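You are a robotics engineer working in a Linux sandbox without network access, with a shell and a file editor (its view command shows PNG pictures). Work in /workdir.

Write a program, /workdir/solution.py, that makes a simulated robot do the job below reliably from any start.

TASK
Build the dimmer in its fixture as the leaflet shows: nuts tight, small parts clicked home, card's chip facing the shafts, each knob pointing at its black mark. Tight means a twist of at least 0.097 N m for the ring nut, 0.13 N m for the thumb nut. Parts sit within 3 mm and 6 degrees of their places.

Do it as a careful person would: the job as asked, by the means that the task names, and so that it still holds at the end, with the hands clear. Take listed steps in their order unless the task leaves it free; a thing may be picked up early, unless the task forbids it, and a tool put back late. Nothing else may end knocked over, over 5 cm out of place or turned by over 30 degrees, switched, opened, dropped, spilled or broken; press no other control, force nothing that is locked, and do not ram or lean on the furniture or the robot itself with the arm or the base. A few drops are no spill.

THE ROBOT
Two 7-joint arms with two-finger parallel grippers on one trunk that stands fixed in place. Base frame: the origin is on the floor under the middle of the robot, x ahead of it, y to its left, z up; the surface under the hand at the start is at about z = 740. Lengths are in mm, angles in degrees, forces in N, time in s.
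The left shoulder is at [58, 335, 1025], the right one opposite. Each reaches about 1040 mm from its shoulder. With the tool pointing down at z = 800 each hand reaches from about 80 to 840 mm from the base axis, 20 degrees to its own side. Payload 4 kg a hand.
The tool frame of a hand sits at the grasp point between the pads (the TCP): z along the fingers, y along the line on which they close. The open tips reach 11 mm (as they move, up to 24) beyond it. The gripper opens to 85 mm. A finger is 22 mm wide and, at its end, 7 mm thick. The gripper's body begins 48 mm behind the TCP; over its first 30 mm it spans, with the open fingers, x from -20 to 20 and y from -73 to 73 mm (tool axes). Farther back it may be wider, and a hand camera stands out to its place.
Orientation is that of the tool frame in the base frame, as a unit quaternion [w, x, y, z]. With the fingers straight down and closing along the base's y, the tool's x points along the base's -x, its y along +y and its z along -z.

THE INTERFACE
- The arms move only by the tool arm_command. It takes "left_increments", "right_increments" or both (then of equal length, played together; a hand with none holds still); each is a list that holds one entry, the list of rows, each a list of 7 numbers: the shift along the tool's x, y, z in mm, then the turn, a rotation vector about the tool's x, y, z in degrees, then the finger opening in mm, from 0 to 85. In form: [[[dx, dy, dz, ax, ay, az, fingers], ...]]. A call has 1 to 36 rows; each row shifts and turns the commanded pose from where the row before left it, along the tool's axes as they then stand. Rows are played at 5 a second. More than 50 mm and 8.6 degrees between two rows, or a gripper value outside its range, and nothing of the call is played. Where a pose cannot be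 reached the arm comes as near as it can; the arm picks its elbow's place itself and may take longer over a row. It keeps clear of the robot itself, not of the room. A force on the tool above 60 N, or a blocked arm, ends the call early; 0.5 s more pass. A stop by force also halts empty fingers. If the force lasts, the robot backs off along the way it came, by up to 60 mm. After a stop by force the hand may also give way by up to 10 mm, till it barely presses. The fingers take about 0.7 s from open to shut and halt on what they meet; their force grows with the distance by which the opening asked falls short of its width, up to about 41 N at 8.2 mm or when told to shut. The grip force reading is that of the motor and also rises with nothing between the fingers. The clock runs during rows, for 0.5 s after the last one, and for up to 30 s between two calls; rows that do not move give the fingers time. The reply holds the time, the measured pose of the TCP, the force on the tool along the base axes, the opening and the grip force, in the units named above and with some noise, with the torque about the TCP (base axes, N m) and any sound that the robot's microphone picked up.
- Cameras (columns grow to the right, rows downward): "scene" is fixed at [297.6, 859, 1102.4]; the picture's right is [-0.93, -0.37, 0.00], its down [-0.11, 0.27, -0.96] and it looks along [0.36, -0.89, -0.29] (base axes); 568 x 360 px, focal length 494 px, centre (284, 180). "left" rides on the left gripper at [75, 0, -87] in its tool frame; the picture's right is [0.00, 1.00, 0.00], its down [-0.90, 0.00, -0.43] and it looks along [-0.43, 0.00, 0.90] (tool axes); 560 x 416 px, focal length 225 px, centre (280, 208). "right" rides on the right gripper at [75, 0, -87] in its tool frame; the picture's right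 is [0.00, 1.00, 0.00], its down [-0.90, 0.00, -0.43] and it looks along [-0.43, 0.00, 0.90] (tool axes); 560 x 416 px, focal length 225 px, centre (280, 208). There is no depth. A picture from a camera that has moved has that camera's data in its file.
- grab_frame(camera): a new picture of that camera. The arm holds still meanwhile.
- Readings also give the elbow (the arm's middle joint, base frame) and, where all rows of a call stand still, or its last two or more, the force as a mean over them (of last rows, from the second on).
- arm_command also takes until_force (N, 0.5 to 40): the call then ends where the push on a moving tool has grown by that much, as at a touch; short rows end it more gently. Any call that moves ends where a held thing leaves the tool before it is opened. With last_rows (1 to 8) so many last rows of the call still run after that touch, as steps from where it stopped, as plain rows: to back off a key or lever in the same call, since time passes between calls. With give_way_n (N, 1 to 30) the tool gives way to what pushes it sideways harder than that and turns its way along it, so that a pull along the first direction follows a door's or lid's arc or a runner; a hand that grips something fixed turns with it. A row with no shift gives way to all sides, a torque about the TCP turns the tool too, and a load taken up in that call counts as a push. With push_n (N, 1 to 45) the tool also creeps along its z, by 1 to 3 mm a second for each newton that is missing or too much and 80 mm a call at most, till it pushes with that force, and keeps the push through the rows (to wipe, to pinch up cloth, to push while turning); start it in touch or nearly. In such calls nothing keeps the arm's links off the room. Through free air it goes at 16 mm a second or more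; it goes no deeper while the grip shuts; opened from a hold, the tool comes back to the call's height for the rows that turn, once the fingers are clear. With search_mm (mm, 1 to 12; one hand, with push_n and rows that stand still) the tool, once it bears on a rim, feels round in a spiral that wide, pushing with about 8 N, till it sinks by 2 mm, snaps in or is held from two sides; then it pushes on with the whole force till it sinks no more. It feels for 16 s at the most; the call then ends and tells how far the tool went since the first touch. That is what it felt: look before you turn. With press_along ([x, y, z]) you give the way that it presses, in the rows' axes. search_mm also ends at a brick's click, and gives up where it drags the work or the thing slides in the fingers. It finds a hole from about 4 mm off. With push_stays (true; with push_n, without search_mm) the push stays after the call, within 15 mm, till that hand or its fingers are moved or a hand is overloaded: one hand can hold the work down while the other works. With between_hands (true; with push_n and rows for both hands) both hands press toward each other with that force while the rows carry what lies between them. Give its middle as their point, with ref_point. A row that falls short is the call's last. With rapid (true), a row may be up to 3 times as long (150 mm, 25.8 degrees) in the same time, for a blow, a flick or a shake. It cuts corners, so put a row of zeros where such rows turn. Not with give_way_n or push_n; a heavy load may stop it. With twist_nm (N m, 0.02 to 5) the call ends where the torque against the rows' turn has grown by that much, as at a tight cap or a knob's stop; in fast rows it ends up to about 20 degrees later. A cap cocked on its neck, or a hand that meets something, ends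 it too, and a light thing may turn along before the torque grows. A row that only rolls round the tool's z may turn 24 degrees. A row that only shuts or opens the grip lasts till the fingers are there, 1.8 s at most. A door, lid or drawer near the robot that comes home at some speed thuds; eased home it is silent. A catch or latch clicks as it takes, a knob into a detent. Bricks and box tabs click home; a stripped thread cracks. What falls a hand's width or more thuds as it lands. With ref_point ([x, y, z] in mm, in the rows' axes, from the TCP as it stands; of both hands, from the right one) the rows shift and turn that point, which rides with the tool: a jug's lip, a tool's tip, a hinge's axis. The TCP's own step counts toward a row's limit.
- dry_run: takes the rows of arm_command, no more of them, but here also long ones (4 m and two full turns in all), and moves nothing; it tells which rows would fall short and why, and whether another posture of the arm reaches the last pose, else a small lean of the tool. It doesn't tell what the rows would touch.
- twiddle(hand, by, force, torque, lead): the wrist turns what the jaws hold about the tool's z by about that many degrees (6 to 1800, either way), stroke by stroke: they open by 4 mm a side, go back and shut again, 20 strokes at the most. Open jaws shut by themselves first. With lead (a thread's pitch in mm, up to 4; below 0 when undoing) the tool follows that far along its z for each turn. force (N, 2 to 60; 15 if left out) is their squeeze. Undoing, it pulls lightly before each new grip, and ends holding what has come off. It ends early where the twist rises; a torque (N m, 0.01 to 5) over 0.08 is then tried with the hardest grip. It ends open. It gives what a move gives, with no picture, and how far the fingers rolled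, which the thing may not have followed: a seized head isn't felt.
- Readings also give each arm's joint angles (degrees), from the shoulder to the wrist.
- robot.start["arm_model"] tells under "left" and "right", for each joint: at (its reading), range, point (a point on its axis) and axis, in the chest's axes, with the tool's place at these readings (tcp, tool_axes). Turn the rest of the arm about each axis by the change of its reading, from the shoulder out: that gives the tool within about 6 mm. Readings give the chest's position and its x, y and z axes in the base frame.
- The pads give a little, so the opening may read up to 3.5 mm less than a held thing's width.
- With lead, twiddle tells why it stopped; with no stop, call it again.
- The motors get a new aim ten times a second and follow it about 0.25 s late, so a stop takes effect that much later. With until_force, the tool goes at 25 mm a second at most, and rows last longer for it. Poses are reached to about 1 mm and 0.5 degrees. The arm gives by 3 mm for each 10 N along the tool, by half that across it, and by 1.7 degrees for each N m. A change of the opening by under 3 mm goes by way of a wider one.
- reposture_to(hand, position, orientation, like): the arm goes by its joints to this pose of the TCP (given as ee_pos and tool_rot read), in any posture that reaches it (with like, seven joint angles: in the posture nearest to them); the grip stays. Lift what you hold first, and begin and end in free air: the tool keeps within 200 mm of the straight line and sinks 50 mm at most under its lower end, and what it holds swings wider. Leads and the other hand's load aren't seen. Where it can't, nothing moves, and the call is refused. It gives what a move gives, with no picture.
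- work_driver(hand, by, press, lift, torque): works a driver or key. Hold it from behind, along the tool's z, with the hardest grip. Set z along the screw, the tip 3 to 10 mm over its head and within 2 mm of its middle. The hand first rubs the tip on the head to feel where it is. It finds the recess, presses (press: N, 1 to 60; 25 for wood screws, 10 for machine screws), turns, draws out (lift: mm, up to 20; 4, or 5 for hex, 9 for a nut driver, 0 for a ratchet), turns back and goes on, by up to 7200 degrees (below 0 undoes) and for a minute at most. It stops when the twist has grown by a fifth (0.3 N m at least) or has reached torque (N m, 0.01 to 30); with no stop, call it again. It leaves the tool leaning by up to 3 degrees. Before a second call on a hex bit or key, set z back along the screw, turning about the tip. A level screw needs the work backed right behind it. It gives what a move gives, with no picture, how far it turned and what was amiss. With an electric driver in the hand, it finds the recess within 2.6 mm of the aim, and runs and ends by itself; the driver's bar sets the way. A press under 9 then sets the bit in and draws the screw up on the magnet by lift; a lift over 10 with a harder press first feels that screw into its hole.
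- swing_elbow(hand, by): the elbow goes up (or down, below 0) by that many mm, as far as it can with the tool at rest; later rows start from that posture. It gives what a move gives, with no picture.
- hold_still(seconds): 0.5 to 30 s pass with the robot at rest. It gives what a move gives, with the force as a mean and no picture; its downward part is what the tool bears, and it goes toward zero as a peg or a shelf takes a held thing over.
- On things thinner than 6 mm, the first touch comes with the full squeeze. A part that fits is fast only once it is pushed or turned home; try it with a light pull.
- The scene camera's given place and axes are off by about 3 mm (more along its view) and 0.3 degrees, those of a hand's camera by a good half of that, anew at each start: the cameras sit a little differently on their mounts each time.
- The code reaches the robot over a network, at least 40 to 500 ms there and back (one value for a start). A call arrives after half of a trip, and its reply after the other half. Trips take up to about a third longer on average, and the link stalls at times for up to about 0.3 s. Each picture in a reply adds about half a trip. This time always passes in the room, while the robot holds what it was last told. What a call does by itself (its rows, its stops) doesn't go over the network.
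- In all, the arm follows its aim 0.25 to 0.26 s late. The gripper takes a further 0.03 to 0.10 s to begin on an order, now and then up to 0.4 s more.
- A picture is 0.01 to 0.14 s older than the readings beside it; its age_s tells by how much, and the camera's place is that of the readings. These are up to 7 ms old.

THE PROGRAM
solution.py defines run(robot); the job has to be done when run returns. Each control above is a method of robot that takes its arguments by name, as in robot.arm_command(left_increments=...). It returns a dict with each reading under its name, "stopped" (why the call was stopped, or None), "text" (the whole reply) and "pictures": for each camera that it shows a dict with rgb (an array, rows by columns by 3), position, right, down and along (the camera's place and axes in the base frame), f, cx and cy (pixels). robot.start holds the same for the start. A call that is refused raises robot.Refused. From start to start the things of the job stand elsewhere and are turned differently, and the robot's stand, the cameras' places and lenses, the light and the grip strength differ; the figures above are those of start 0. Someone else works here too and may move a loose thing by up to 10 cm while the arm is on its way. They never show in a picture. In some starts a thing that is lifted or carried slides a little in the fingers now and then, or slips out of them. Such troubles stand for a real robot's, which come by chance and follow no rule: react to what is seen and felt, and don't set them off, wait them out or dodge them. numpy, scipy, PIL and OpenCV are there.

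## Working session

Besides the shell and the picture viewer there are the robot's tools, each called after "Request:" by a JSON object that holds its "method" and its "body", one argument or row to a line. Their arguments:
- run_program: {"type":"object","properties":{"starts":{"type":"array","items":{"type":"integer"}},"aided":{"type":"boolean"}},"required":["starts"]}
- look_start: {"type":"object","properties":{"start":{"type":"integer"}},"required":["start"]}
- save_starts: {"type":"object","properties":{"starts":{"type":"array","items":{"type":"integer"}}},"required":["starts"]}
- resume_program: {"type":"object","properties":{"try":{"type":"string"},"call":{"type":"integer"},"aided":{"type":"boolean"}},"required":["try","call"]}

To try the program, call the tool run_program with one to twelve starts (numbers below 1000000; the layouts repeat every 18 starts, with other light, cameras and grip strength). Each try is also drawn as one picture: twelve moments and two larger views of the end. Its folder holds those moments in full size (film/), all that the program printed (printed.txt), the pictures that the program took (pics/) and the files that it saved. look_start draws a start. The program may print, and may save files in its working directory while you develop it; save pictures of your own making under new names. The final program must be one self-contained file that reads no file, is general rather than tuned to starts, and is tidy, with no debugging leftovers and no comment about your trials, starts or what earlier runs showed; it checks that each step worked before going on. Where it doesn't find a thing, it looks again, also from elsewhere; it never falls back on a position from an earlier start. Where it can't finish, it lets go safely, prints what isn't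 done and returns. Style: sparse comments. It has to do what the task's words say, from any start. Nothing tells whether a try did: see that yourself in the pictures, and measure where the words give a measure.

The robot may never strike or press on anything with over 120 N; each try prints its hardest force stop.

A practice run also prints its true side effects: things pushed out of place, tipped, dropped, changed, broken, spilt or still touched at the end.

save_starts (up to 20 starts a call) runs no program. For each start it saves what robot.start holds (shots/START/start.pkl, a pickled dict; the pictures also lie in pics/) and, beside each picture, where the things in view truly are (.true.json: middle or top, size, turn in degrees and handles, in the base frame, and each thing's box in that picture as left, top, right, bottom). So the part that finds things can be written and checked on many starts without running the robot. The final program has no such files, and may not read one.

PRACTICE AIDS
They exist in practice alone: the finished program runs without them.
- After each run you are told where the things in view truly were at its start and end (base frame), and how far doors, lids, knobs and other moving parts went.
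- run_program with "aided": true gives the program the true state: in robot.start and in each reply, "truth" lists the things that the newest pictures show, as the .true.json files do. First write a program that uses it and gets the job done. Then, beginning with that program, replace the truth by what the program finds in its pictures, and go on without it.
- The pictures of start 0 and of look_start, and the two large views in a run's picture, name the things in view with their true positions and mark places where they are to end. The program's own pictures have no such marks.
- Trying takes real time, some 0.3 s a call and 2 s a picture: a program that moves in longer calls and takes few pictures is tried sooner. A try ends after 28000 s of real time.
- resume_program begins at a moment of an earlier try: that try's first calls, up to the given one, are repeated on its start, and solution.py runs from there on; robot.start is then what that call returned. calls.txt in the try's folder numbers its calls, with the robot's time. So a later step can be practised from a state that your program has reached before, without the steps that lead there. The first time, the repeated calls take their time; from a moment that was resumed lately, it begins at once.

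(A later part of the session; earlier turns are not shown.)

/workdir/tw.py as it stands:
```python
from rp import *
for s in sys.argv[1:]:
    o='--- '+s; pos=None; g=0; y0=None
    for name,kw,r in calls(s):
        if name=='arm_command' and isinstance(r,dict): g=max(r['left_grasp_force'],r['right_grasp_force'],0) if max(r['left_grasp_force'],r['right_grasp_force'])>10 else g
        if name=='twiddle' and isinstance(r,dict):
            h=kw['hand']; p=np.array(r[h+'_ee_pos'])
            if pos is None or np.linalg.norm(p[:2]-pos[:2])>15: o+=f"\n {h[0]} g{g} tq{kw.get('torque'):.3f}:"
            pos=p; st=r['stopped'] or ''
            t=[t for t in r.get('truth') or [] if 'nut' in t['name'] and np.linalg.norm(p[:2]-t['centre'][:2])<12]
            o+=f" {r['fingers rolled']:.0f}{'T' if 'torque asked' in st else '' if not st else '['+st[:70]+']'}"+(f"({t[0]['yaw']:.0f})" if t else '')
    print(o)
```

```bash
cd /workdir && cat src/c_vision.py src/e_find.py
```

```text
# ---------------------------------------------------------------- pictures

HUES = {"red": (-28, 35, 0.25), "orange": (-62, -28, 0.25), "yellow": (-108, -62, 0.14), "green": (-168, -108, 0.2),
        "blue": (95, 138, 0.3), "bench": (138, 185, 0.16)}
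LABEL = {name: k for k, name in enumerate(["other", "pale", "dark", "hidden", *HUES])}


def coloured(labels, colours):
    return np.isin(labels, [LABEL[name] for name in colours])


def camera_pose(picture):
    u, _, vt = np.linalg.svd(np.stack([picture["right"], picture["down"], picture["along"]], 1))
    return pose(picture["position"], u @ vt)


class Eye:
    """A hand's camera: its given mount, and how it truly sits and magnifies."""

    def __init__(self, picture, tool):
        self.mounts = [inv(tool) @ camera_pose(picture)]
        self.errors = np.zeros(7)

    @property
    def mount(self):
        turns = [rotvec(inv(self.mounts[0]) @ T) for T in self.mounts]
        return pose(np.median([T[:3, 3] for T in self.mounts], 0), self.mounts[0][:3, :3] @ rot(np.median(turns, 0)))


class View:
    def __init__(self, eye, picture, opening=None):
        self.eye, self.rgb, self.opening, self.on_hand = eye, picture["rgb"], opening, opening is not None
        self.given, self.given_f = camera_pose(picture), picture["f"]
        self.centre = np.array([picture["cx"], picture["cy"]]) - 0.5
        self.tool = self.given @ inv(eye.mount)
        self.size = np.array(self.rgb.shape[1::-1])

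    @property
    def camera(self):
        return self.given @ pose(self.eye.errors[:3], rot(self.eye.errors[3:6]))

    @property
    def f(self):
        return self.given_f * (1 + self.eye.errors[6] / 100)

    def smooth(self):
        return cv2.GaussianBlur(self.rgb.astype(np.float32), (0, 0), 0.6)

    def edges(self):
        """For eight directions, how clearly (0 to 255) an edge runs across it at each pixel."""
        gx, gy = (cv2.Sobel(self.smooth, cv2.CV_32F, k, 1 - k, scale=1 / 8) for k in (1, 0))
        xx, xy, yy = (gx * gx).sum(2), (gx * gy).sum(2), (gy * gy).sum(2)
        steep = [np.sqrt(np.maximum(xx * c * c + xy * 2 * c * s + yy * s * s, 0))
                 for c, s in around(np.arange(8) * 22.5)[:, :2].astype(np.float32)]
        return np.stack([cv2.GaussianBlur(255 * np.maximum(steep[k] - steep[k - 4], 0) / (steep[k] + 8), (0, 0), 0.8)
                         .astype(np.uint8) for k in range(8)])

    def labels(self):
        """The colour class of each pixel, with the light's cast taken from the blue bench."""
        r, g, b = cv2.split(np.log(self.smooth + 8))
        red, blue = r - g, b - g
        bench = (abs(red + 0.37) < 0.13) & (abs(blue - 0.21) < 0.1) & (g > 4.2)
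        if bench.sum() > 3000:
            red, blue = red - 0.35 - np.median(red[bench]), blue + 0.21 - np.median(blue[bench])
        hue, strength = np.degrees(np.arctan2(blue, red)), np.hypot(red, blue)
        labels = np.where(strength < 0.14, LABEL["pale"], 0).astype(np.uint8)
        for name, (low, high, least) in HUES.items():
            labels[((hue - low) % 360 < high - low) & (strength > least)] = LABEL[name]
        labels[(labels == LABEL["bench"]) & (blue > 0.37)] = LABEL["blue"]
        labels[self.smooth.max(2) < np.where(coloured(labels, ("red", "green", "blue")), 20, 42)] = LABEL["dark"]
        for box in gripper(round(self.opening)).boxes[:-2] if self.on_hand else ():
            corners = self.project(apply(self.tool, box[:3] + CORNERS * (box[3:] + 0.5)))
            cv2.fillConvexPoly(labels, cv2.convexHull(np.rint(corners).astype(np.int32)), LABEL["hidden"])
        return labels

    def holes(self):
        """Small dark spots with light all round them."""
        light = self.smooth.max(2)
        round_ = cv2.getStructuringElement(cv2.MORPH_ELLIPSE, (21, 21))
        return (light < 0.5 * cv2.morphologyEx(light, cv2.MORPH_CLOSE, round_)) & (self.labels != LABEL["hidden"])

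    def glints(self):
        """The pixels at and beside small bright spots."""
        above = cv2.morphologyEx(self.smooth.min(2), cv2.MORPH_TOPHAT, np.ones((7, 7), np.uint8))
        return cv2.dilate(above, None) > 45

    def project(self, P):
        Q = apply(inv(self.camera), P)
        return self.centre + self.f * Q[..., :2] / np.maximum(Q[..., 2:], 1)

    def colour(self, P):
        u = self.project(P).astype(np.float32)
        return cv2.remap(self.smooth, u.reshape(1, -1, 2), None, cv2.INTER_LINEAR).reshape(P.shape)

    def meets(self, pixels, z):
        """Where the rays through these pixels reach the height z."""
        q = (np.asarray(pixels, float) - self.centre) / self.f
        rays = np.concatenate([q, np.ones(q.shape[:-1] + (1,))], -1) @ self.camera[:3, :3].T
        return self.camera[:3, 3] + rays * (z - self.camera[2, 3]) / np.minimum(rays[..., 2:], -1e-3)

    def shows(self, P, others=(), margin=0.7):
        """Which points lie in the picture, hidden neither by the hand nor by the other things."""
        u, eye = self.project(P), self.camera[:3, 3]
        ok = ((u > 4) & (u < self.size - 5)).all(1)
        hand = [(gripper(round(self.opening)), self.tool, margin)] if self.on_hand else []
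        for shape, T, grown in hand + [(*other, -0.35) for other in others]:
            ok &= ~shape.hides(apply(inv(T), eye), apply(inv(T), P), grown)
        return ok

    def pixels(self, P, others=()):
        """The rows and columns of those points that are in sight."""
        return tuple(np.rint(self.project(P[self.shows(P, others)])).astype(int).T[::-1])

    def visible(self, shape, T, others=()):
        """The shape's edge points in sight, their pixels and the edges' normals in the picture."""
        P = apply(T, shape.outline(apply(inv(T), self.camera[:3, 3])))
        ok = self.shows(P, [(shape, T), *others])
        P, u = P[ok], self.project(P[ok])
        along = unit(self.project(P + 0.1 * shape.tangents[ok] @ T[:3, :3].T) - u)
        return P, u, along[:, ::-1] * (-1, 1)

    def match(self, shape, T, reach, others=()):
        """For each edge point: how it moves the edge in the picture, how far off the found edge is, its weight."""
        P, u, normal = self.visible(shape, T, others)
        if not len(P):
            return P, P, np.zeros(0), np.zeros(0)
        s = np.arange(-reach - 1, reach + 1.01, 0.25)
        profile = 0
        for k in (-1, 0, 1):
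            q = ((u + k * normal[:, ::-1] * (1, -1))[:, None] + s[:, None] * normal[:, None]).astype(np.float32)
            profile = profile + cv2.remap(self.smooth, q[..., 0], q[..., 1], cv2.INTER_CUBIC,
                                          borderMode=cv2.BORDER_REPLICATE) / 3
        steep, s = np.linalg.norm(profile[:, 4:] - profile[:, :-4], axis=2), s[3:-3]
        a, b, c = steep[:, :-2], steep[:, 1:-1], steep[:, 2:]
        score = b * ((b >= a) & (b > c)) * np.exp(-0.85 * (s / reach) ** 2)
        best = np.arange(len(P)), score.argmax(1)
        off = s[best[1]] + 0.125 * (a - c)[best] / np.minimum((a - 2 * b + c)[best], -1e-6)
        weight = np.clip((b[best] - 3) / 17, 0, 1) * (score[best] > 0)
        slope = np.stack([((self.project(P + 0.01 * axis) - u) * normal).sum(1) * 100 for axis in (X, Y, Z)], 1)
        return P, slope, np.clip(off, -reach, reach), weight


def motion_rows(frame, P, slope):
    """How shifts and turns in this frame move the edges."""
    P, slope = apply(inv(frame), P), slope @ frame[:3, :3]
    return np.hstack([slope, np.radians(cross(P, slope))])


def robust_step(J, off, weight, x, loose, reach):
    prior, step = 0.25 / (np.asarray(loose, float) + 1e-4) ** 2, np.zeros(len(x))
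    for k in range(8):
        w = weight / (1 + ((J @ step - off) / (reach * (0.6 if k < 2 else 0.25))) ** 2)
        step = np.linalg.solve(J.T @ (J * w[:, None]) + np.diag(prior), J.T @ (w * off) - prior * x)
    return step


def support(shape, T, views, others=()):
    """The share of the edge points in sight that lie on an edge, and their number."""
    found = [view.match(shape, T, 2.0, others)[2:] for view in views]
    off, weight = map(np.concatenate, zip(*found))
    return (np.minimum(3 * weight, 1) * np.exp(-off ** 2)).sum() / (len(off) + len(shape.points) / 16), len(off)


STANDING = (20, 20, 0, 0, 0, 20)


def fit(shape, T, views, loose=STANDING, reaches=(3, 2.5, 2, 1.5, 1.5), frame=None, others=(), start=None):
    """Moves the shape onto the pictures' edges; loose tells how freely it may shift and turn in the frame."""
    frame = T if frame is None else frame
    first = np.eye(4) if start is None else inv(frame) @ start @ inv(T) @ frame
    x = np.concatenate([first[:3, 3], rotvec(first)])
    for reach in reaches:
        moved = frame @ pose(x[:3], rot(x[3:]))
        P, slope, off, weight = map(np.concatenate, zip(*[view.match(shape, moved @ inv(frame) @ T, reach, others)
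                                                          for view in views]))
        x += robust_step(motion_rows(pose(moved[:3, 3], frame[:3, :3]), P, slope), off, weight, x, loose, reach)
    return frame @ pose(x[:3], rot(x[3:])) @ inv(frame) @ T


def grid(span, step):
    ticks = np.arange(-int(span / step), int(span / step) + 1) * step
    return lattice(ticks, ticks, [0])


def sweep(shape, poses, shifts, views, others=()):
    """The shifted pose whose edges the pictures show best, and its score."""
    best = -1.0, poses[0]
    for T in poses:
        total, count = np.zeros(len(shifts)), 4
        for view in views:
            P, _, normal = view.visible(shape, T, others)
            thin = len(P) // 250 + 1
            u = np.rint(view.project(P[::thin] + shifts[:, None])).astype(int).clip(0, view.size - 1)
            way = np.rint(heading(normal[::thin].T) / 22.5).astype(int) % 8
            total += view.edges[way, u[..., 1], u[..., 0]].sum(1) * (thin / 255)
            count += len(P)
        if total.max() / count > best[0]:
            best = total.max() / count, shifted(T, shifts[total.argmax()])
    return best[1], best[0]


def turned(T, angles):
    return [pose(T[:3, 3], rot(Z * a) @ T[:3, :3]) for a in angles]


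def calibrate(eye, T, views, others=()):
    """Finds the camera's errors and the fixture's pose together, from views on all sides of it."""
    first, x = T, np.concatenate([np.zeros(6), eye.errors])
    loose = (10, 10, 3, 0.05, 0.05, 3, 2, 2, 2, 0.4, 0.4, 0.4, 1)
    for reach in (5, 4, 3, 3, 2, 2, 1.5, 1.5, 1.5):
        rows = []
        for view in views:
            P, slope, off, weight = view.match(FIXTURE, T, reach, others)
            Q = apply(inv(view.camera), P)
            zoom = ((slope @ view.camera[:3, :2]) * Q[:, :2]).sum(1) / 100
            rows.append((np.column_stack([motion_rows(T, P, slope), -motion_rows(view.camera, P, slope), zoom]),
                         off, weight))
        x += robust_step(*map(np.concatenate, zip(*rows)), x, loose, reach)
        T, eye.errors = first @ pose(x[:3], rot(x[3:6])), x[6:].copy()
    return T


# ---------------------------------------------------------------- finding things

CELL = 4.0


def seen_from_above(views, colours, middle, height):
    """A grid of points at this height over the bench, and the share of views in which each has these colours."""
    P = middle + np.stack([*np.mgrid[-100:101, -140:141] * CELL, np.full((201, 281), height)], 2)
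    total, seen = np.zeros((2, *P.shape[:2]), np.float32)
    for view in views:
        u = view.project(P).astype(np.float32)
        labels = cv2.remap(view.labels, u, None, cv2.INTER_NEAREST, borderValue=LABEL["hidden"])
        total += coloured(labels, colours)
        seen += labels != LABEL["hidden"]
    return P, np.where(seen > 0, total / np.maximum(seen, 1), 0.25).astype(np.float32)


def slab_guesses(kind, views, middle, count):
    """Poses at which a large part's top face fits the colours seen from above."""
    _, _, z, hx, hy, hz = kind.shape.boxes[0]
    P, chart = seen_from_above(views, kind.colours, middle, z + hz)
    n = int((np.hypot(hx, hy) + 12) / CELL)
    Q = np.stack([*np.mgrid[-n:n + 1, -n:n + 1] * CELL, np.zeros((2 * n + 1, 2 * n + 1))], 2)
    yaws, scores = np.arange(-88, 92, 4), []
    for yaw in yaws:
        out = abs(Q @ rot(Z * yaw))[..., :2] - (hx, hy)
        face = (out.max(2) < 0) & (out.max(2) > (-12 if kind is fixture_kind else -hx))
        bands = [(abs(out[..., k] - 8) < 5) & (out[..., 1 - k] < 0) for k in (0, 1)]
        scores.append(np.minimum(*[cv2.filter2D(chart, -1, np.float32(face / face.sum() - band / band.sum()))
                                   for band in bands]))
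    best, yaw = np.max(scores, 0), yaws[np.argmax(scores, 0)]
    for _ in range(count):
        peak = np.unravel_index(best.argmax(), best.shape)
        if best[peak] > 0.2:
            yield flat(*P[peak][:2], middle[2], yaw[peak]), best[peak]
        best[np.linalg.norm(P - P[peak], axis=2) < 70] = 0


def settle_on(thing, views, others=(), span=5.0, turn=3.0):
    """The part nearby on the same floor, as its edges show it."""
    kind, angles = thing.kind, np.arange(-turn, turn + 0.1, 1.5 if thing.kind.large else 6)
    poses = [T @ thing.rest for T in turned(thing.ground, angles)]
    T, _ = sweep(kind.shape, poses, grid(span, max(span / 6, 0.6)), views, others)
    T = fit(kind.shape, T, views, frame=T @ inv(thing.rest), others=others)
    return Thing(kind, T, support(kind.shape, T, views, others)[0], thing.fall)


def find_large(kind, views, middle, others=()):
    found = []
    for T, _ in slab_guesses(kind, views, middle, 4):
        if clearance(apply(T, [(0, 0, 1)]), others) > 0:
            near = [view for view in views if view.shows(apply(T, kind.shape.points[::5])).mean() > 0.2]
            found += [settle_on(Thing(kind, guess), near, others, 12, 4.5) for guess in turned(T, (0, 180)) if near]
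        if found and max(thing.score for thing in found) > 0.6:
            break
    return max(found, key=lambda thing: thing.score, default=None)


def floor_under(p, table, others):
    """The height of the bench at p, or of the large thing that lies there."""
    heights = [table]
    for shape, T in others:
        x, y, _ = apply(inv(T), p)
        heights += [T[2, 3] + z + hz for bx, by, z, hx, hy, hz in shape.boxes
                    if hx > 20 and abs(x - bx) < hx and abs(y - by) < hy]
    return max(heights)


def silhouette(view, kind, T, bench_around=False):
    """The share of the part's colours on its face, less that just outside its outline; None if too little shows."""
    corners = view.project(apply(T, kind.shape.skin))
    low, high = np.floor(corners.min(0) - 6).astype(int), np.ceil(corners.max(0) + 7).astype(int)
    if (low < -6).any() or (high > view.size + 6).any():
        return None
    low, high = np.maximum(low, 0), np.minimum(high, view.size)
    labels = view.labels[low[1]:high[1], low[0]:high[0]]

    def paint(solids):
        mask = np.zeros(labels.shape, np.uint8)
        for P in solids:
            u = np.rint(8 * (view.project(apply(T, P)) - low)).astype(np.int32)
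            cv2.fillConvexPoly(mask, cv2.convexHull(u), 1, shift=3)
        return mask

    whole, upright = paint(kind.shape.solids), T[2, 2] > 0.9
    face = paint(kind.face.solids) if kind.face and upright else whole
    inside = cv2.erode(face, None) > paint([bore(kind)] if kind.bore and upright else [])
    band = cv2.dilate(whole, None, iterations=3) > cv2.dilate(whole, None)
    clear, own = labels != LABEL["hidden"], coloured(labels, kind.colours)
    if (inside & clear).sum() <= 0.7 * inside.sum() or not (band & clear).any():
        return None
    ground = (labels[band & clear] == LABEL["bench"]).mean() if bench_around else 1
    return (own[inside & clear].mean() - own[band & clear].mean()) * min(0.6 + ground, 1)


def bore(kind):
    return kind.bore * around(ROUND) + Z * kind.shape.bounds[1][2]


def hull(pixels):
    """The middle and the area of the pixels' convex hull."""
    m = cv2.moments(cv2.convexHull(pixels.astype(np.float32)))
    return np.array([m["m10"], m["m01"]]) / (m["m00"] + 1e-9), m["m00"]


def blobs(mask):
    mask = cv2.morphologyEx(mask.astype(np.uint8), cv2.MORPH_OPEN, np.ones((2, 2), np.uint8))
    contours = cv2.findContours(mask, cv2.RETR_LIST, cv2.CHAIN_APPROX_SIMPLE)[0]
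    return [hull(contour - 0.5) for contour in contours if cv2.contourArea(contour, True) < -2]


def on_bench(p, middle):
    return abs(p[0] - middle[0]) < 400 and abs(p[1] - middle[1]) < 560


def small_guesses(kind, view, middle, others):
    """Poses at which a blob of the part's colour, or a nut's dark hole, has about the right size."""
    signs = [(shape.skin, coloured(view.labels, kind.colours)) for shape in (kind.shape, kind.face) if shape]
    if kind.bore:
        signs.append((bore(kind), view.holes))
    low = [thing for thing in others if thing.kind in (fixture_kind, tray_kind)]
    for P, mask in signs:
        for pixel, area in blobs(mask):
            p = view.meets(pixel, middle[2] + P[:, 2].mean())
            if on_bench(p, middle):
                T = flat(*p[:2], floor_under(p, middle[2], low))
                centre, expected = hull(view.project(apply(T, P)))
                if 0.35 * expected < area < 1.8 * expected:
                    yield shifted(T, p - view.meets(centre, p[2]))


def hole_light(view, kind, T):
    """The brightness of the middle of a part's top, as a share of that around it."""
    top = Z * kind.shape.skin[:, 2].max()
    middle, rim = (view.colour(apply(T, top + r * around(np.arange(0, 360, 30)))).sum(1) for r in (1.0, 5.6))
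    return middle.mean() / (np.median(rim) + 1)


def pointer(view, T):
    """The heading of the white line on a knob's top, and how clearly it stands out."""
    radii, across = np.arange(2.0, 8.3, 0.5), np.arange(-2.5, 2.6, 0.25)
    angles = np.arange(0, 360, 4)
    white = view.colour(apply(T, Z * 18.3 + radii[:, None, None] * around(angles))).min(2)
    ground, along = np.median(white), np.percentile(white, 35, axis=0)
    angle, aside = angles[white.mean(0).argmax()], 0.0
    for _ in range(3):
        out, side = around([angle, angle + 90])
        P = Z * 18.3 + radii[:, None, None] * out + (across + aside)[:, None] * side
        strip = view.colour(apply(T, P)).min(2) - ground
        weight = np.maximum(strip - 0.4 * strip.max(1, keepdims=True), 1e-3)
        slope, aside = np.polyfit(radii, aside + (weight * across).sum(1) / weight.sum(1), 1)
        angle += np.degrees(slope)
    return heading(T[:3, :3] @ around(angle)), (along.max() - ground) / (along.max() + 1)


def gloss(view, T):
    """How brightly the lights are mirrored in a lens's dome."""
    P = grid(4.6, 0.4)
    white = view.colour(apply(T, Z * 16.5 + P[np.linalg.norm(P, axis=1) < 4.6])).min(1)
    return np.percentile(white, 96) - np.percentile(white, 30)


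def shows_pins(view, T):
    return view.glints[view.pixels(apply(T, grid(13, 1) + Z * 13))].sum() > 5


def marks_seen(view, kind, T):
    """For each of the part's marks that faces the camera, whether it shows."""
    found = []
    for points, colours in kind.marks:
        pixels = view.pixels(apply(T, points), [(kind.shape, T)])
        found += list(coloured(view.labels[pixels], colours) if colours else view.glints[pixels])
    return found


def sighting(kind, view, T, table, others):
    """The part near T in this view, scored by outline, edges and marks."""
    if kind.period:
        thing = settle_on(Thing(kind, T), [view], others, 1.5, 90)
    else:
        T = fit(kind.shape, T, [view], (20, 20, 0, 0, 0, 0), (2, 1.5, 1.5), others=others)
        thing = Thing(kind, T, support(kind.shape, T, [view], others)[0])
    thing.score = (silhouette(view, kind, thing.pose, T[2, 3] < table + 1) or 0) * min(0.3 + thing.score, 1)
    if (hole_light(view, kind, thing.pose) < 0.6) != (kind in NUTS):
        thing.score *= 0.4
    if kind.shape in (KNOB, RELAY):
        angle, clearly = pointer(view, thing.pose)
        if (clearly > 0.2) != (kind.shape is KNOB):
            thing.score *= 0.6
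        if kind.shape is KNOB:
            thing.pose = flat(*thing.at, angle)
    if kind.shape is LENS and gloss(view, thing.pose) < 45 or kind is relay_kind and shows_pins(view, thing.pose):
        thing.score *= 0.69
    return thing


def distinct(things, least):
    kept = []
    for thing in sorted(things, key=lambda thing: -thing.score):
        if thing.score > least and all(apart(thing.ground, other.ground) > 12 for other in kept):
            kept.append(thing)
    return kept


def find_small(views, middle, others, near=lambda p: True):
    """The small parts that stand upright in these views, the surest first; near tells which places count."""
    found = []
    for kind, view in itertools.product(SMALL, views):
        for T in small_guesses(kind, view, middle, others):
            if not near(T[:3, 3]):
                continue
            free = all(clearance(apply(T, [Z * (10 if other.kind is tray_kind and kind.shape is LENS else 4)]), [other]) > 3
                       for other in others)
            in_sight = view.shows(apply(T, [Z * kind.shape.bounds[1][2]]), others)[0]
            if free and in_sight and (silhouette(view, kind, T) or 0) > 0.3:
                thing = sighting(kind, view, T, middle[2], others)
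                agree = [silhouette(second, kind, thing.pose) for second in views if second is not view
                         and second.shows(apply(thing.pose, kind.shape.skin), others).mean() > 0.8]
                agree = [share for share in agree if share is not None]
                thing.score *= np.clip(0.6 + np.mean(agree), 0.6, 1) if agree else 0.95
                found.append(thing)
    return distinct(found, 0.45)


def fallen_guesses(kind, view, middle, others, near):
    """For each blob of the part's colour and each way to lie, the pose that fills the blob best."""
    levels = {middle[2], *[T[2, 3] + z + hz for shape, T in others for _, _, z, hx, _, hz in shape.boxes if hx > 20]}
    for pixel, area in blobs(coloured(view.labels, kind.colours)):
        for level in sorted(levels, reverse=True):
            p = view.meets(pixel, level + 4)
            if floor_under(p, middle[2], others) >= level:
                break
        for fall, rest in enumerate(kind.rests if near(p) else ()):
            found = []
            for yaw in range(0, 360, 20 if kind.period or abs(rest[2, 2]) < 0.9 else 360):
                T = flat(*p[:2], level, yaw) @ rest
                centre, expected = hull(view.project(apply(T, kind.shape.skin)))
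                if not 0.25 * expected < area < 2.5 * expected:
                    break
                T = shifted(T, p - view.meets(centre, p[2]))
                found.append(Thing(kind, T, silhouette(view, kind, T) or 0, fall))
            best = max(found, key=lambda thing: thing.score, default=None)
            if best and best.score > 0.3:
                yield best
                yield Thing(kind, turned(best.ground, [180])[0] @ rest, best.score, fall)


def judge(thing, views, others):
    """Scores a part by how well its outline, edges and marks agree with the views."""
    kind, T, upright = thing.kind, thing.pose, thing.ground
    shares = [share for share in (silhouette(view, kind, T) for view in views) if share is not None]
    thing.score = np.mean(shares) * min(0.3 + support(kind.shape, T, views, others)[0], 1) if shares else 0.0
    marks = [seen for view in views for seen in marks_seen(view, kind, T)]
    thing.score *= 0.6 + np.mean(marks) if marks and thing.fall else 1
    if kind is ring_kind and T[2, 2] < -0.9:
        thing.score = 0.0  # its ends look alike; only the thread tells them apart
    if kind.shape is KNOB and abs(T[2, 2]) > 0.9:
        angle, clearly = max((pointer(view, upright) for view in views), key=lambda reading: reading[1])
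        thing.score *= 1 if (clearly > 0.3) == (not thing.fall) else 0.6
        thing.pose = T if thing.fall else flat(*thing.at, angle)
    return thing


def find_fallen(kind, views, middle, others, near):
    """Parts of this kind however they lie, the surest first; near tells which places count."""
    guesses = [thing for view in views for thing in fallen_guesses(kind, view, middle, others, near)]
    found = []
    for guess in sorted(guesses, key=lambda thing: -thing.score)[:40]:
        seeing = [view for view in views if view.shows(apply(guess.pose, kind.shape.skin) + Z, others).mean() > 0.7]
        if seeing:
            found.append(judge(settle_on(guess, seeing, others, 2.5, 12), seeing, others))
    return distinct(found, 0.3)
```

```bash
cd /workdir && cat ed.py lg.sh raw.sh lint.py; ls runs/020; ls runs | head -40; cat rp.py | head -60
```

```text
def sub(p, old, new, n=1):
    p='/workdir/'+p; s=open(p).read(); assert s.count(old)==n,(p,old,s.count(old)); open(p,'w').write(s.replace(old,new))
def span(p, a, b, new):
    p='/workdir/'+p; s=open(p).read(); assert s.count(a)==1,(a,s.count(a)); i=s.index(a); j=s.index(b,i+1) if b else len(s); open(p,'w').write(s[:i]+new+s[j:])
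A,B,C,D,E,F=['src/'+n+'.py' for n in 'a_core b_shapes c_vision d_plan e_find f_job'.split()]
#!/bin/bash
# lg.sh RUN [pattern]
grep -h -E "^>>|^Trace|^  File|Error" /workdir/runs/$1/out.txt | grep -E "${2:-.}" | sed -e 's/^>> //' -e 's/  */ /g' -e 's/\[ /[/g' -e 's/ \]/]/g' | cut -c1-${3:-220}
#!/bin/bash
# raw.sh RUN FROM TO [width]
sed -n "/$2/,/$3/p" /workdir/runs/$1/out.txt | sed -e 's/press_along=\[[^]]*\]//' -e 's/  */ /g' -e 's/, / /g' -e 's/\[ /[/g' -e 's/it sank and bears again or is held from two sides/sank/' -e 's/tool went since the first touch://' -e 's/until_force/uf/' -e 's/ gra camera=[a-z]*//' | grep -v "^>> survey" | cut -c1-${4:-170}
import symtable,builtins,sys,ast,re
src=open('/workdir/solution.py').read()
top=symtable.symtable(src,'s','exec'); G={s.get_name() for s in top.get_symbols() if s.is_assigned() or s.is_imported() or s.is_namespace()}
used=set()
def walk(t):
    for s in t.get_symbols():
        if s.is_referenced() and (s.is_global() or t is top):
            used.add(s.get_name())
            if s.get_name() not in G and not hasattr(builtins,s.get_name()): print('undefined',s.get_name(),'in',t.get_name())
        elif t.get_type()=='function' and s.is_local() and not s.is_referenced() and s.get_name()not in('_','self','.0') and not any(s.get_name() in [x.get_name() for x in c.get_symbols()] for c in t.get_children()): print('unused local',s.get_name(),'in',t.get_name())
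    for c in t.get_children(): walk(c)
walk(top); print('unused globals',G-used)
tree=ast.parse(src); attrs={n.attr for n in ast.walk(tree) if isinstance(n,ast.Attribute) and isinstance(n.ctx,ast.Load)}
for c in [n for n in tree.body if isinstance(n,ast.ClassDef)]:
    for f in c.body:
        if isinstance(f,ast.FunctionDef) and f.name not in attrs and not f.name.startswith('__'): print('unused method',c.name,f.name)
defined={n.attr for n in ast.walk(tree) if isinstance(n,ast.Attribute) and isinstance(n.ctx,ast.Store)}|{n.name for n in ast.walk(tree) if isinstance(n,ast.FunctionDef)}|{n.target.id for n in ast.walk(tree) if isinstance(n,ast.AnnAssign)}
print('attrs on own objects not defined',{n.attr for n in ast.walk(tree) if isinstance(n,ast.Attribute) and isinstance(n.value,ast.Name) and n.value.id in('self','arm','job','thing','kind','step','plan','grip','view','giver','taker','hold','seen')}-defined)
for i,l in enumerate(src.split('\n'),1):
    if len(l)>120: print('long',i,len(l))
002_start0
003_start0
005_start0
005_start1
005_start11
005_start13
005_start14
005_start16
005_start17
005_start2
005_start3
005_start5
005_start6
005_start9
006_start12
006_start16
007_start12
008_start12
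009_start12
010_start12
011_start12
012_start12
013_start12
015_start0
016_start1
016_start10
016_start11
016_start16
016_start2
016_start3
016_start4
016_start5
016_start6
016_start7
016_start8
016_start9
017_start0
018_start1
018_start3
018_start5
from lib import *
KN={k.name:k for k in (fixture_kind,tray_kind,cover_kind,board_kind,card_kind,fuse_kind,*SMALL)}
def tname(n): return n.replace(' lamp','').replace('blue relay','relay').replace('dimmer ','').replace('red driver ','').replace('ceramic ','')
def calls(run):
    f=open(f'/workdir/runs/{run}/calls.pkl','rb')
    while 1:
        try: yield pickle.load(f)
        except (EOFError,pickle.UnpicklingError): return
def pics(run,want=lambda i,m:True):
    i=-1; n=-1
    for name,kw,r in calls(run):
        if name=='meta':
            if want(i,kw):
                p=dict(last['pictures'][kw['arm']]); p['rgb']=cv2.imdecode(p['rgb'],1)[...,::-1]
                e=Eye.__new__(Eye); e.mounts=[kw['mount']]; e.errors=kw['errors']
                v=View(e,p,kw['width']); v.i=i; v.n=n; v.meta=kw; v.truth=last.get('truth') or []; v.F=kw['fixture']; v.caller=kw['caller']; v.run=run
                if v.F is not None:
                    v.built=[Thing(KN[k],v.F@T) for k,T in kw['built']]; v.loose=[Thing(KN[k],T,s) for k,T,s in kw['loose']]
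                    v.large=v.built+[t for t in v.loose if t.kind.shape.radius>50]
                v.load=kw['load'] and Thing(KN[kw['load'][0]],v.tool@kw['load'][1])
                yield v
        else:
            n+=1
            if name=='grab_frame': i+=1; last=r
def true(v,kind,near):
    L=[t for t in v.truth if tname(t['name'])==kind.name]
    return min(L,key=lambda t:np.linalg.norm(near-t['centre']),default=None)
PAL=np.array([(255,0,255),(255,255,255),(0,0,0),(90,90,90),(0,0,255),(0,128,255),(0,255,255),(0,200,0),(255,0,0),(200,150,100)],np.uint8)
def labs(v,u,r=30,size=200):
    x,y=np.maximum(np.asarray(u).astype(int)-r,0); return cv2.resize(PAL[v.labels[y:y+2*r,x:x+2*r]],(size,size),interpolation=0)
def crop(v,u,r=30,size=200,items=None):
    return draw(v,items or [(KNOB,flat(0,0,0))],size,box=(*(u-r),*(u+r)),plain=not items)ls: cannot access 'runs/020': No such file or directory
```

```bash
cd /workdir && for d in runs/020*; do echo $d; done; ./lg.sh 020 '!!' 170 | head -80
```

```text
runs/020_start0
runs/020_start1
runs/020_start10
runs/020_start13
runs/020_start16
runs/020_start2
runs/020_start3
runs/020_start4
runs/020_start6
runs/020_start7
runs/020_start8
runs/020_start9grep: /workdir/runs/020/out.txt: No such file or directory
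```

```bash
cd /workdir && for s in 4 16 13 9 0; do echo "== $s"; ./lg.sh 020_start$s '!!' 150; done; python tw.py 020_start4 | tail -40
```

```text
== 4
!! relay: the fingers closed to 0.0 mm on the relay
!! right thumb nut: the right thumb nut did not come tight
!! right thumb nut: the right thumb nut did not come tight
!! ring nut of the blue channel: the ring nut of the blue channel slid over its thread: it is upside down
!! ring nut of the blue channel: the ring nut of the blue channel slid over its thread: it is upside down
!! ring nut of the blue channel: the fingers closed to 0.2 mm on the ring nut
!! ring nut of the blue channel: the fingers closed to 0.1 mm on the ring nut
!! ring nut of the blue channel: the fingers closed to 0.2 mm on the ring nut
!! ring nut of the blue channel: the fingers closed to 0.2 mm on the ring nut
!! gave up on the ring nut of the blue channel; not done: ring nut of the blue channel, red lens, yellow lens, green lens, blue lens, red knob, yellow
== 16
!! ring nut of the red channel: the ring nut slipped in the fingers or out of them
!! ring nut of the red channel: the ring nut of the red channel slid over its thread: it is upside down
!! ring nut of the blue channel: the fingers closed to 0.0 mm on the ring nut
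!! ring nut of the blue channel: the fingers closed to 0.0 mm on the ring nut
!! ring nut of the blue channel: the fingers closed to 0.0 mm on the ring nut
!! ring nut of the blue channel: the fingers closed to 0.2 mm on the ring nut
!! ring nut of the blue channel: the fingers closed to 0.0 mm on the ring nut
!! ring nut of the blue channel: the ring nut slipped in the fingers or out of them
!! gave up on the ring nut of the blue channel; not done: ring nut of the blue channel, red lens, yellow lens, green lens, blue lens, red knob, yellow
== 13
!! relay the relay slipped in the fingers or out of them
!! relay the relay slipped in the fingers or out of them
!! card the card slipped in the fingers or out of them
!! card the card slipped in the fingers or out of them
!! card the fingers did not get round the card
!! card the fingers did not get round the card
!! SKIPPED card
!! fuse the fuse slipped in the fingers or out of them
!! fuse no fuse was found
!! left thumb nut the fingers closed to 0.1 mm on the thumb nut
!! left thumb nut the thumb nut slipped in the fingers or out of them
!! ring nut of the blue channel the left hand did not get to its place: None
!! ring nut of the blue channel the left hand did not get to its place: None
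!! ring nut of the blue channel the right hand did not get to its place: None
!! ring nut of the blue channel the ring nut slipped in the fingers or out of them
!! SKIPPED ring nut of the blue channel
!! red lens the left hand did not get to its place: None
!! red lens the red lens slipped in the fingers or out of them
!! red lens the fingers closed to 0.0 mm on the red lens
!! red lens the fingers closed to 0.0 mm on the red lens
!! SKIPPED red lens
!! red knob the left hand did not get to its place: None
!! red knob the left hand did not get to its place: None
!! red knob the fingers did not get round the red knob
!! red knob the fingers did not get round the red knob
!! SKIPPED red knob
!! green knob the left hand did not get to its place: None
!! green knob the left hand did not get to its place: None
!! green knob the left hand did not get to its place: None
!! green knob the left hand did not get to its place: None
!! SKIPPED green knob
== 9
!! relay the relay slipped in the fingers or out of them
!! card the card slipped in the fingers or out of them
!! fuse the fuse slipped in the fingers or out of them
!! fuse the fuse is not in its place
!! left thumb nut the thumb nut slipped in the fingers or out of them
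!! ring nut of the yellow channel the fingers closed to 0.0 mm on the ring nut
!! ring nut of the yellow channel the left hand did not get to its place: stopped in row 17 (right hand): the held thing left the tool; the commanded 
!! ring nut of the yellow channel the ring nut slipped in the fingers or out of them
!! blue lens the blue lens slipped in the fingers or out of them
!! blue knob the blue knob slipped in the fingers or out of them
== 0
!! relay the relay slipped in the fingers or out of them
!! card the card slipped in the fingers or out of them
!! fuse the fuse slipped in the fingers or out of them
!! left thumb nut the thumb nut slipped in the fingers or out of them
!! ring nut of the green channel the ring nut slipped in the fingers or out of them
!! ring nut of the green channel the ring nut of the green channel slid over its thread: it is upside down
!! red lens the red lens slipped in the fingers or out of them
!! red lens the fingers closed to 0.0 mm on the red lens
!! red knob the red knob slipped in the fingers or out of them
!! red knob the red knob could not be picked up
!! red knob the red knob could not be picked up
!! red knob no red knob was found
!! SKIPPED red knob
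--- 020_start4
 l g25.9 tq0.187: 900 900 394T 60 251T 60 50T 48T
 r g26.2 tq0.189: 900 900 633 546T 60 610 263T 60 431 320T 387T 60 320T 60 790 488 791 488 488 488 98T 11T
 l g25.9 tq0.140: 900(-159) 900(22) 382T(9) 2T(8)
 l g25.6 tq0.138: 900(104) 900(-77) 357T(-85) 2T(-87)
 r g25.9 tq0.140: 900(-74) 900(111) 382T(91) 60(91) 262T(89) 60(88) 262T(87) 60(86) 30T(86) 2T(86)
```

```bash
cd /workdir && sed -n '/==== ring nut of the blue/,$p' runs/020_start16/out.txt | grep -v survey | sed -e 's/  */ /g' -e 's/, / /g' | cut -c1-190 | grep -B9 -A1 '!!' | head -90
```

```text
 #348 arm r24 t=1756.6 [474.6 -84.5 822.6] F[0.3 -0.4 -0.6] w84.8 g0.1
 #349 gra camera=right pic57
>> fallen ring nut 7s ["('ring nut' 469 -59 99) TRUE d=[ 0.7 -0.3 -0.3] yaw=0 tilt=180"]
>> hover right ring nut 8.0s [ 0.1 0.03 0. -167.03] s=1.00 fall=2 TRUE d=[ 0.6 -0.3 -0.3] yaw=0 tilt=180
 #350 arm r8 t=1766.8 [469.2 -60.4 820.7] F[-0.2 0.1 0.2] w38.4 g0.1
 #351 arm r12 until_force=6 t=1770.2 [469.7 -60.6 779.2] F[-0.3 0.2 -0.4] w23.3 g0.1
 #352 arm r5 until_force=5 t=1772.0 [469.0 -60.4 772.1] F[-0.5 -0.8 0.6] w23.3 g0.0
 #353 arm r2 t=1773.9 [468.8 -60.1 774.5] F[-0.5 -0.6 5.4] w0.0 g14.6
 #354 arm r2 t=1776.0 [468.8 -60.2 774.6] F[0.2 0.4 -0.6] w23.7 g0.1
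>> !! ring nut of the blue channel: the fingers closed to 0.0 mm on the ring nut
 #355 arm r2 t=1777.5 [468.8 -60.1 774.7] F[0.4 0.1 -0.1] w27.6 g0.0
--
 #371 gra camera=left pic65
>> fallen ring nut 7s ["('ring nut' 470 -57 98) TRUE d=[ 0.6 0.6 -0.3] yaw=0 tilt=180"]
>> hover left ring nut 7.6s [-0.66 -0.63 0. 9.07] s=0.99 fall=2 TRUE d=[ 0.6 0.6 -0.3] yaw=0 tilt=180
 #372 arm l21 t=1839.5 [470.3 -54.7 819.4] F[0.6 0.4 0.6] w37.9 g0.0
 #373 arm l12 until_force=6 t=1842.8 [469.7 -58.2 779.2] F[-0.7 -0.2 0.6] w23.2 g0.0
 #374 arm l5 until_force=5 t=1844.7 [469.9 -58.2 773.0] F[0.8 -0.7 -0.1] w23.2 g0.0
 #375 arm l4 until_force=5 t=1846.4 [469.9 -58.2 773.0] F[0.2 -0.4 0.0] w23.2 g0.0
 #376 arm l2 t=1848.1 [470.4 -57.5 774.7] F[0.7 0.1 2.5] w0.0 g14.3
 #377 arm l2 t=1849.6 [469.7 -57.4 772.9] F[0.2 -0.6 -0.5] w24.0 g0.1
>> !! ring nut of the blue channel: the fingers closed to 0.0 mm on the ring nut
 #378 arm l2 t=1851.1 [469.8 -57.5 772.9] F[-0.6 -0.1 -0.1] w28.7 g0.0
--
 #393 arm l24 t=1899.2 [449.4 -70.2 824.0] F[0.2 0.9 -0.4] w85.2 g0.0
 #394 gra camera=left pic73
>> fallen ring nut 7s ["('ring nut' 472 -58 100) TRUE d=[-0.1 0.6 -0.3] yaw=0 tilt=180"]
>> hover left ring nut 7.4s [ -0.48 -0.52 0. -174.78] s=1.00 fall=2 TRUE d=[-0.2 0.7 -0.3] yaw=0 tilt=180
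 #395 arm l21 t=1911.7 [469.9 -57.2 821.5] F[0.2 -0.1 0.2] w39.0 g0.1
 #396 arm l12 until_force=6 t=1915.0 [471.8 -57.5 779.0] F[0.5 -0.9 0.7] w24.2 g0.1
 #397 arm l5 until_force=5 t=1916.9 [472.3 -58.6 772.9] F[0.1 -0.2 -0.3] w24.2 g0.1
 #398 arm l2 t=1918.4 [472.4 -58.1 774.7] F[0.5 0.9 4.0] w0.0 g14.2
 #399 arm l2 t=1919.9 [472.6 -58.2 772.7] F[0.3 0.0 0.4] w24.0 g0.1
>> !! ring nut of the blue channel: the fingers closed to 0.0 mm on the ring nut
 #400 arm l2 t=1921.1 [472.7 -58.3 772.8] F[-0.4 0.6 -0.3] w29.1 g0.0
--
 #416 gra camera=left pic81
>> fallen ring nut 9s ["('ring nut' 472 -59 99) TRUE d=[ 0.5 0.3 -0.3] yaw=0 tilt=180"]
>> hover left ring nut 9.4s [ -0.24 -0.89 0. 171.36] s=1.00 fall=2 TRUE d=[ 0.5 0.2 -0.3] yaw=0 tilt=180
 #417 arm l21 t=1983.5 [472.1 -57.2 820.5] F[0.1 0.2 -0.4] w38.8 g0.0
 #418 arm l12 until_force=6 t=1987.0 [471.8 -58.4 779.3] F[0.0 -0.5 0.2] w23.6 g0.2
 #419 arm l5 until_force=5 t=1988.9 [472.1 -58.3 773.3] F[-0.2 -0.7 0.9] w23.6 g0.1
 #420 arm l4 until_force=5 t=1990.6 [472.0 -58.4 772.1] F[0.2 -0.1 -0.5] w23.6 g0.1
 #421 arm l2 t=1992.7 [472.2 -58.1 774.1] F[-1.6 1.5 3.8] w0.2 g13.7
 #422 arm l2 t=1994.2 [472.6 -59.3 772.3] F[-0.6 1.2 -0.4] w24.0 g0.1
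>> !! ring nut of the blue channel: the fingers closed to 0.2 mm on the ring nut
 #423 arm l2 t=1995.7 [472.6 -59.3 772.4] F[0.1 0.9 -0.4] w28.8 g0.1
--
 #444 arm r3 t=2060.1 [472.4 -63.7 784.9] F[0.2 -0.1 0.0] w14.6 g23.8
>> HANDOVER [480. -60.03 916.81 -82.5 0. 0. ]
 #445 arm r30 t=2067.2 [480.1 -83.5 865.4] F[-0.6 0.4 1.0] w14.6 g23.6
 #446 arm r7 t=2069.5 [479.5 -83.9 914.1] F[-0.5 -0.8 -0.4] w14.6 g24.1
 #447 arm l19 t=2074.6 [478.9 18.2 926.7] F[1.5 -0.2 -0.4] w23.1 g0.1
 #448 arm l12 until_force=6 t=2078.0 [478.5 -24.1 919.9] F[-0.7 0.0 -0.3] w23.1 g0.0
 #449 arm l5 until_force=5 t=2079.8 [479.4 -29.7 920.0] F[-0.3 0.5 -0.1] w23.1 g0.0
 #450 arm l2 t=2081.4 [478.6 -30.6 919.8] F[-0.7 0.8 0.0] w0.0 g18.1 STOP row 2: the held thing left the tool [meas] | heard: thud
 #451 arm l2 t=2083.1 [478.6 -30.5 919.8] F[0.9 0.0 0.4] w24.1 g0.0
>> !! ring nut of the blue channel: the fingers closed to 0.0 mm on the ring nut
 #452 arm l2 t=2084.6 [478.6 -30.5 919.8] F[-0.7 0.5 -0.1] w28.9 g0.1
 #453 arm l7 t=2086.9 [477.7 4.1 925.0] F[-0.3 0.3 0.3] w28.9 g0.2
 #454 arm r2 t=2088.2 [479.2 -83.3 919.8] F[-0.2 -0.4 1.5] w0.3 g19.1
>> put_down right ring nut [469.41 -60.03 748.8 0. 180. 0. ]
 #455 arm l20 t=2093.4 [468.7 341.3 898.7] F[1.0 0.9 0.1] w28.9 g0.0
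 #456 arm r32 t=2100.8 [469.1 -60.4 797.1] F[0.1 -0.1 0.6] w0.3 g19.0
>> !! ring nut of the blue channel: the ring nut slipped in the fingers or out of them
>> !! gave up on the ring nut of the blue channel; not done: ring nut of the blue channel red lens yellow lens green lens blue lens red knob yellow knob green knob blue knob
 #457 arm r2 t=2102.2 [469.1 -60.4 797.1] F[0.1 0.2 -0.7] w3.9 g0.1
```

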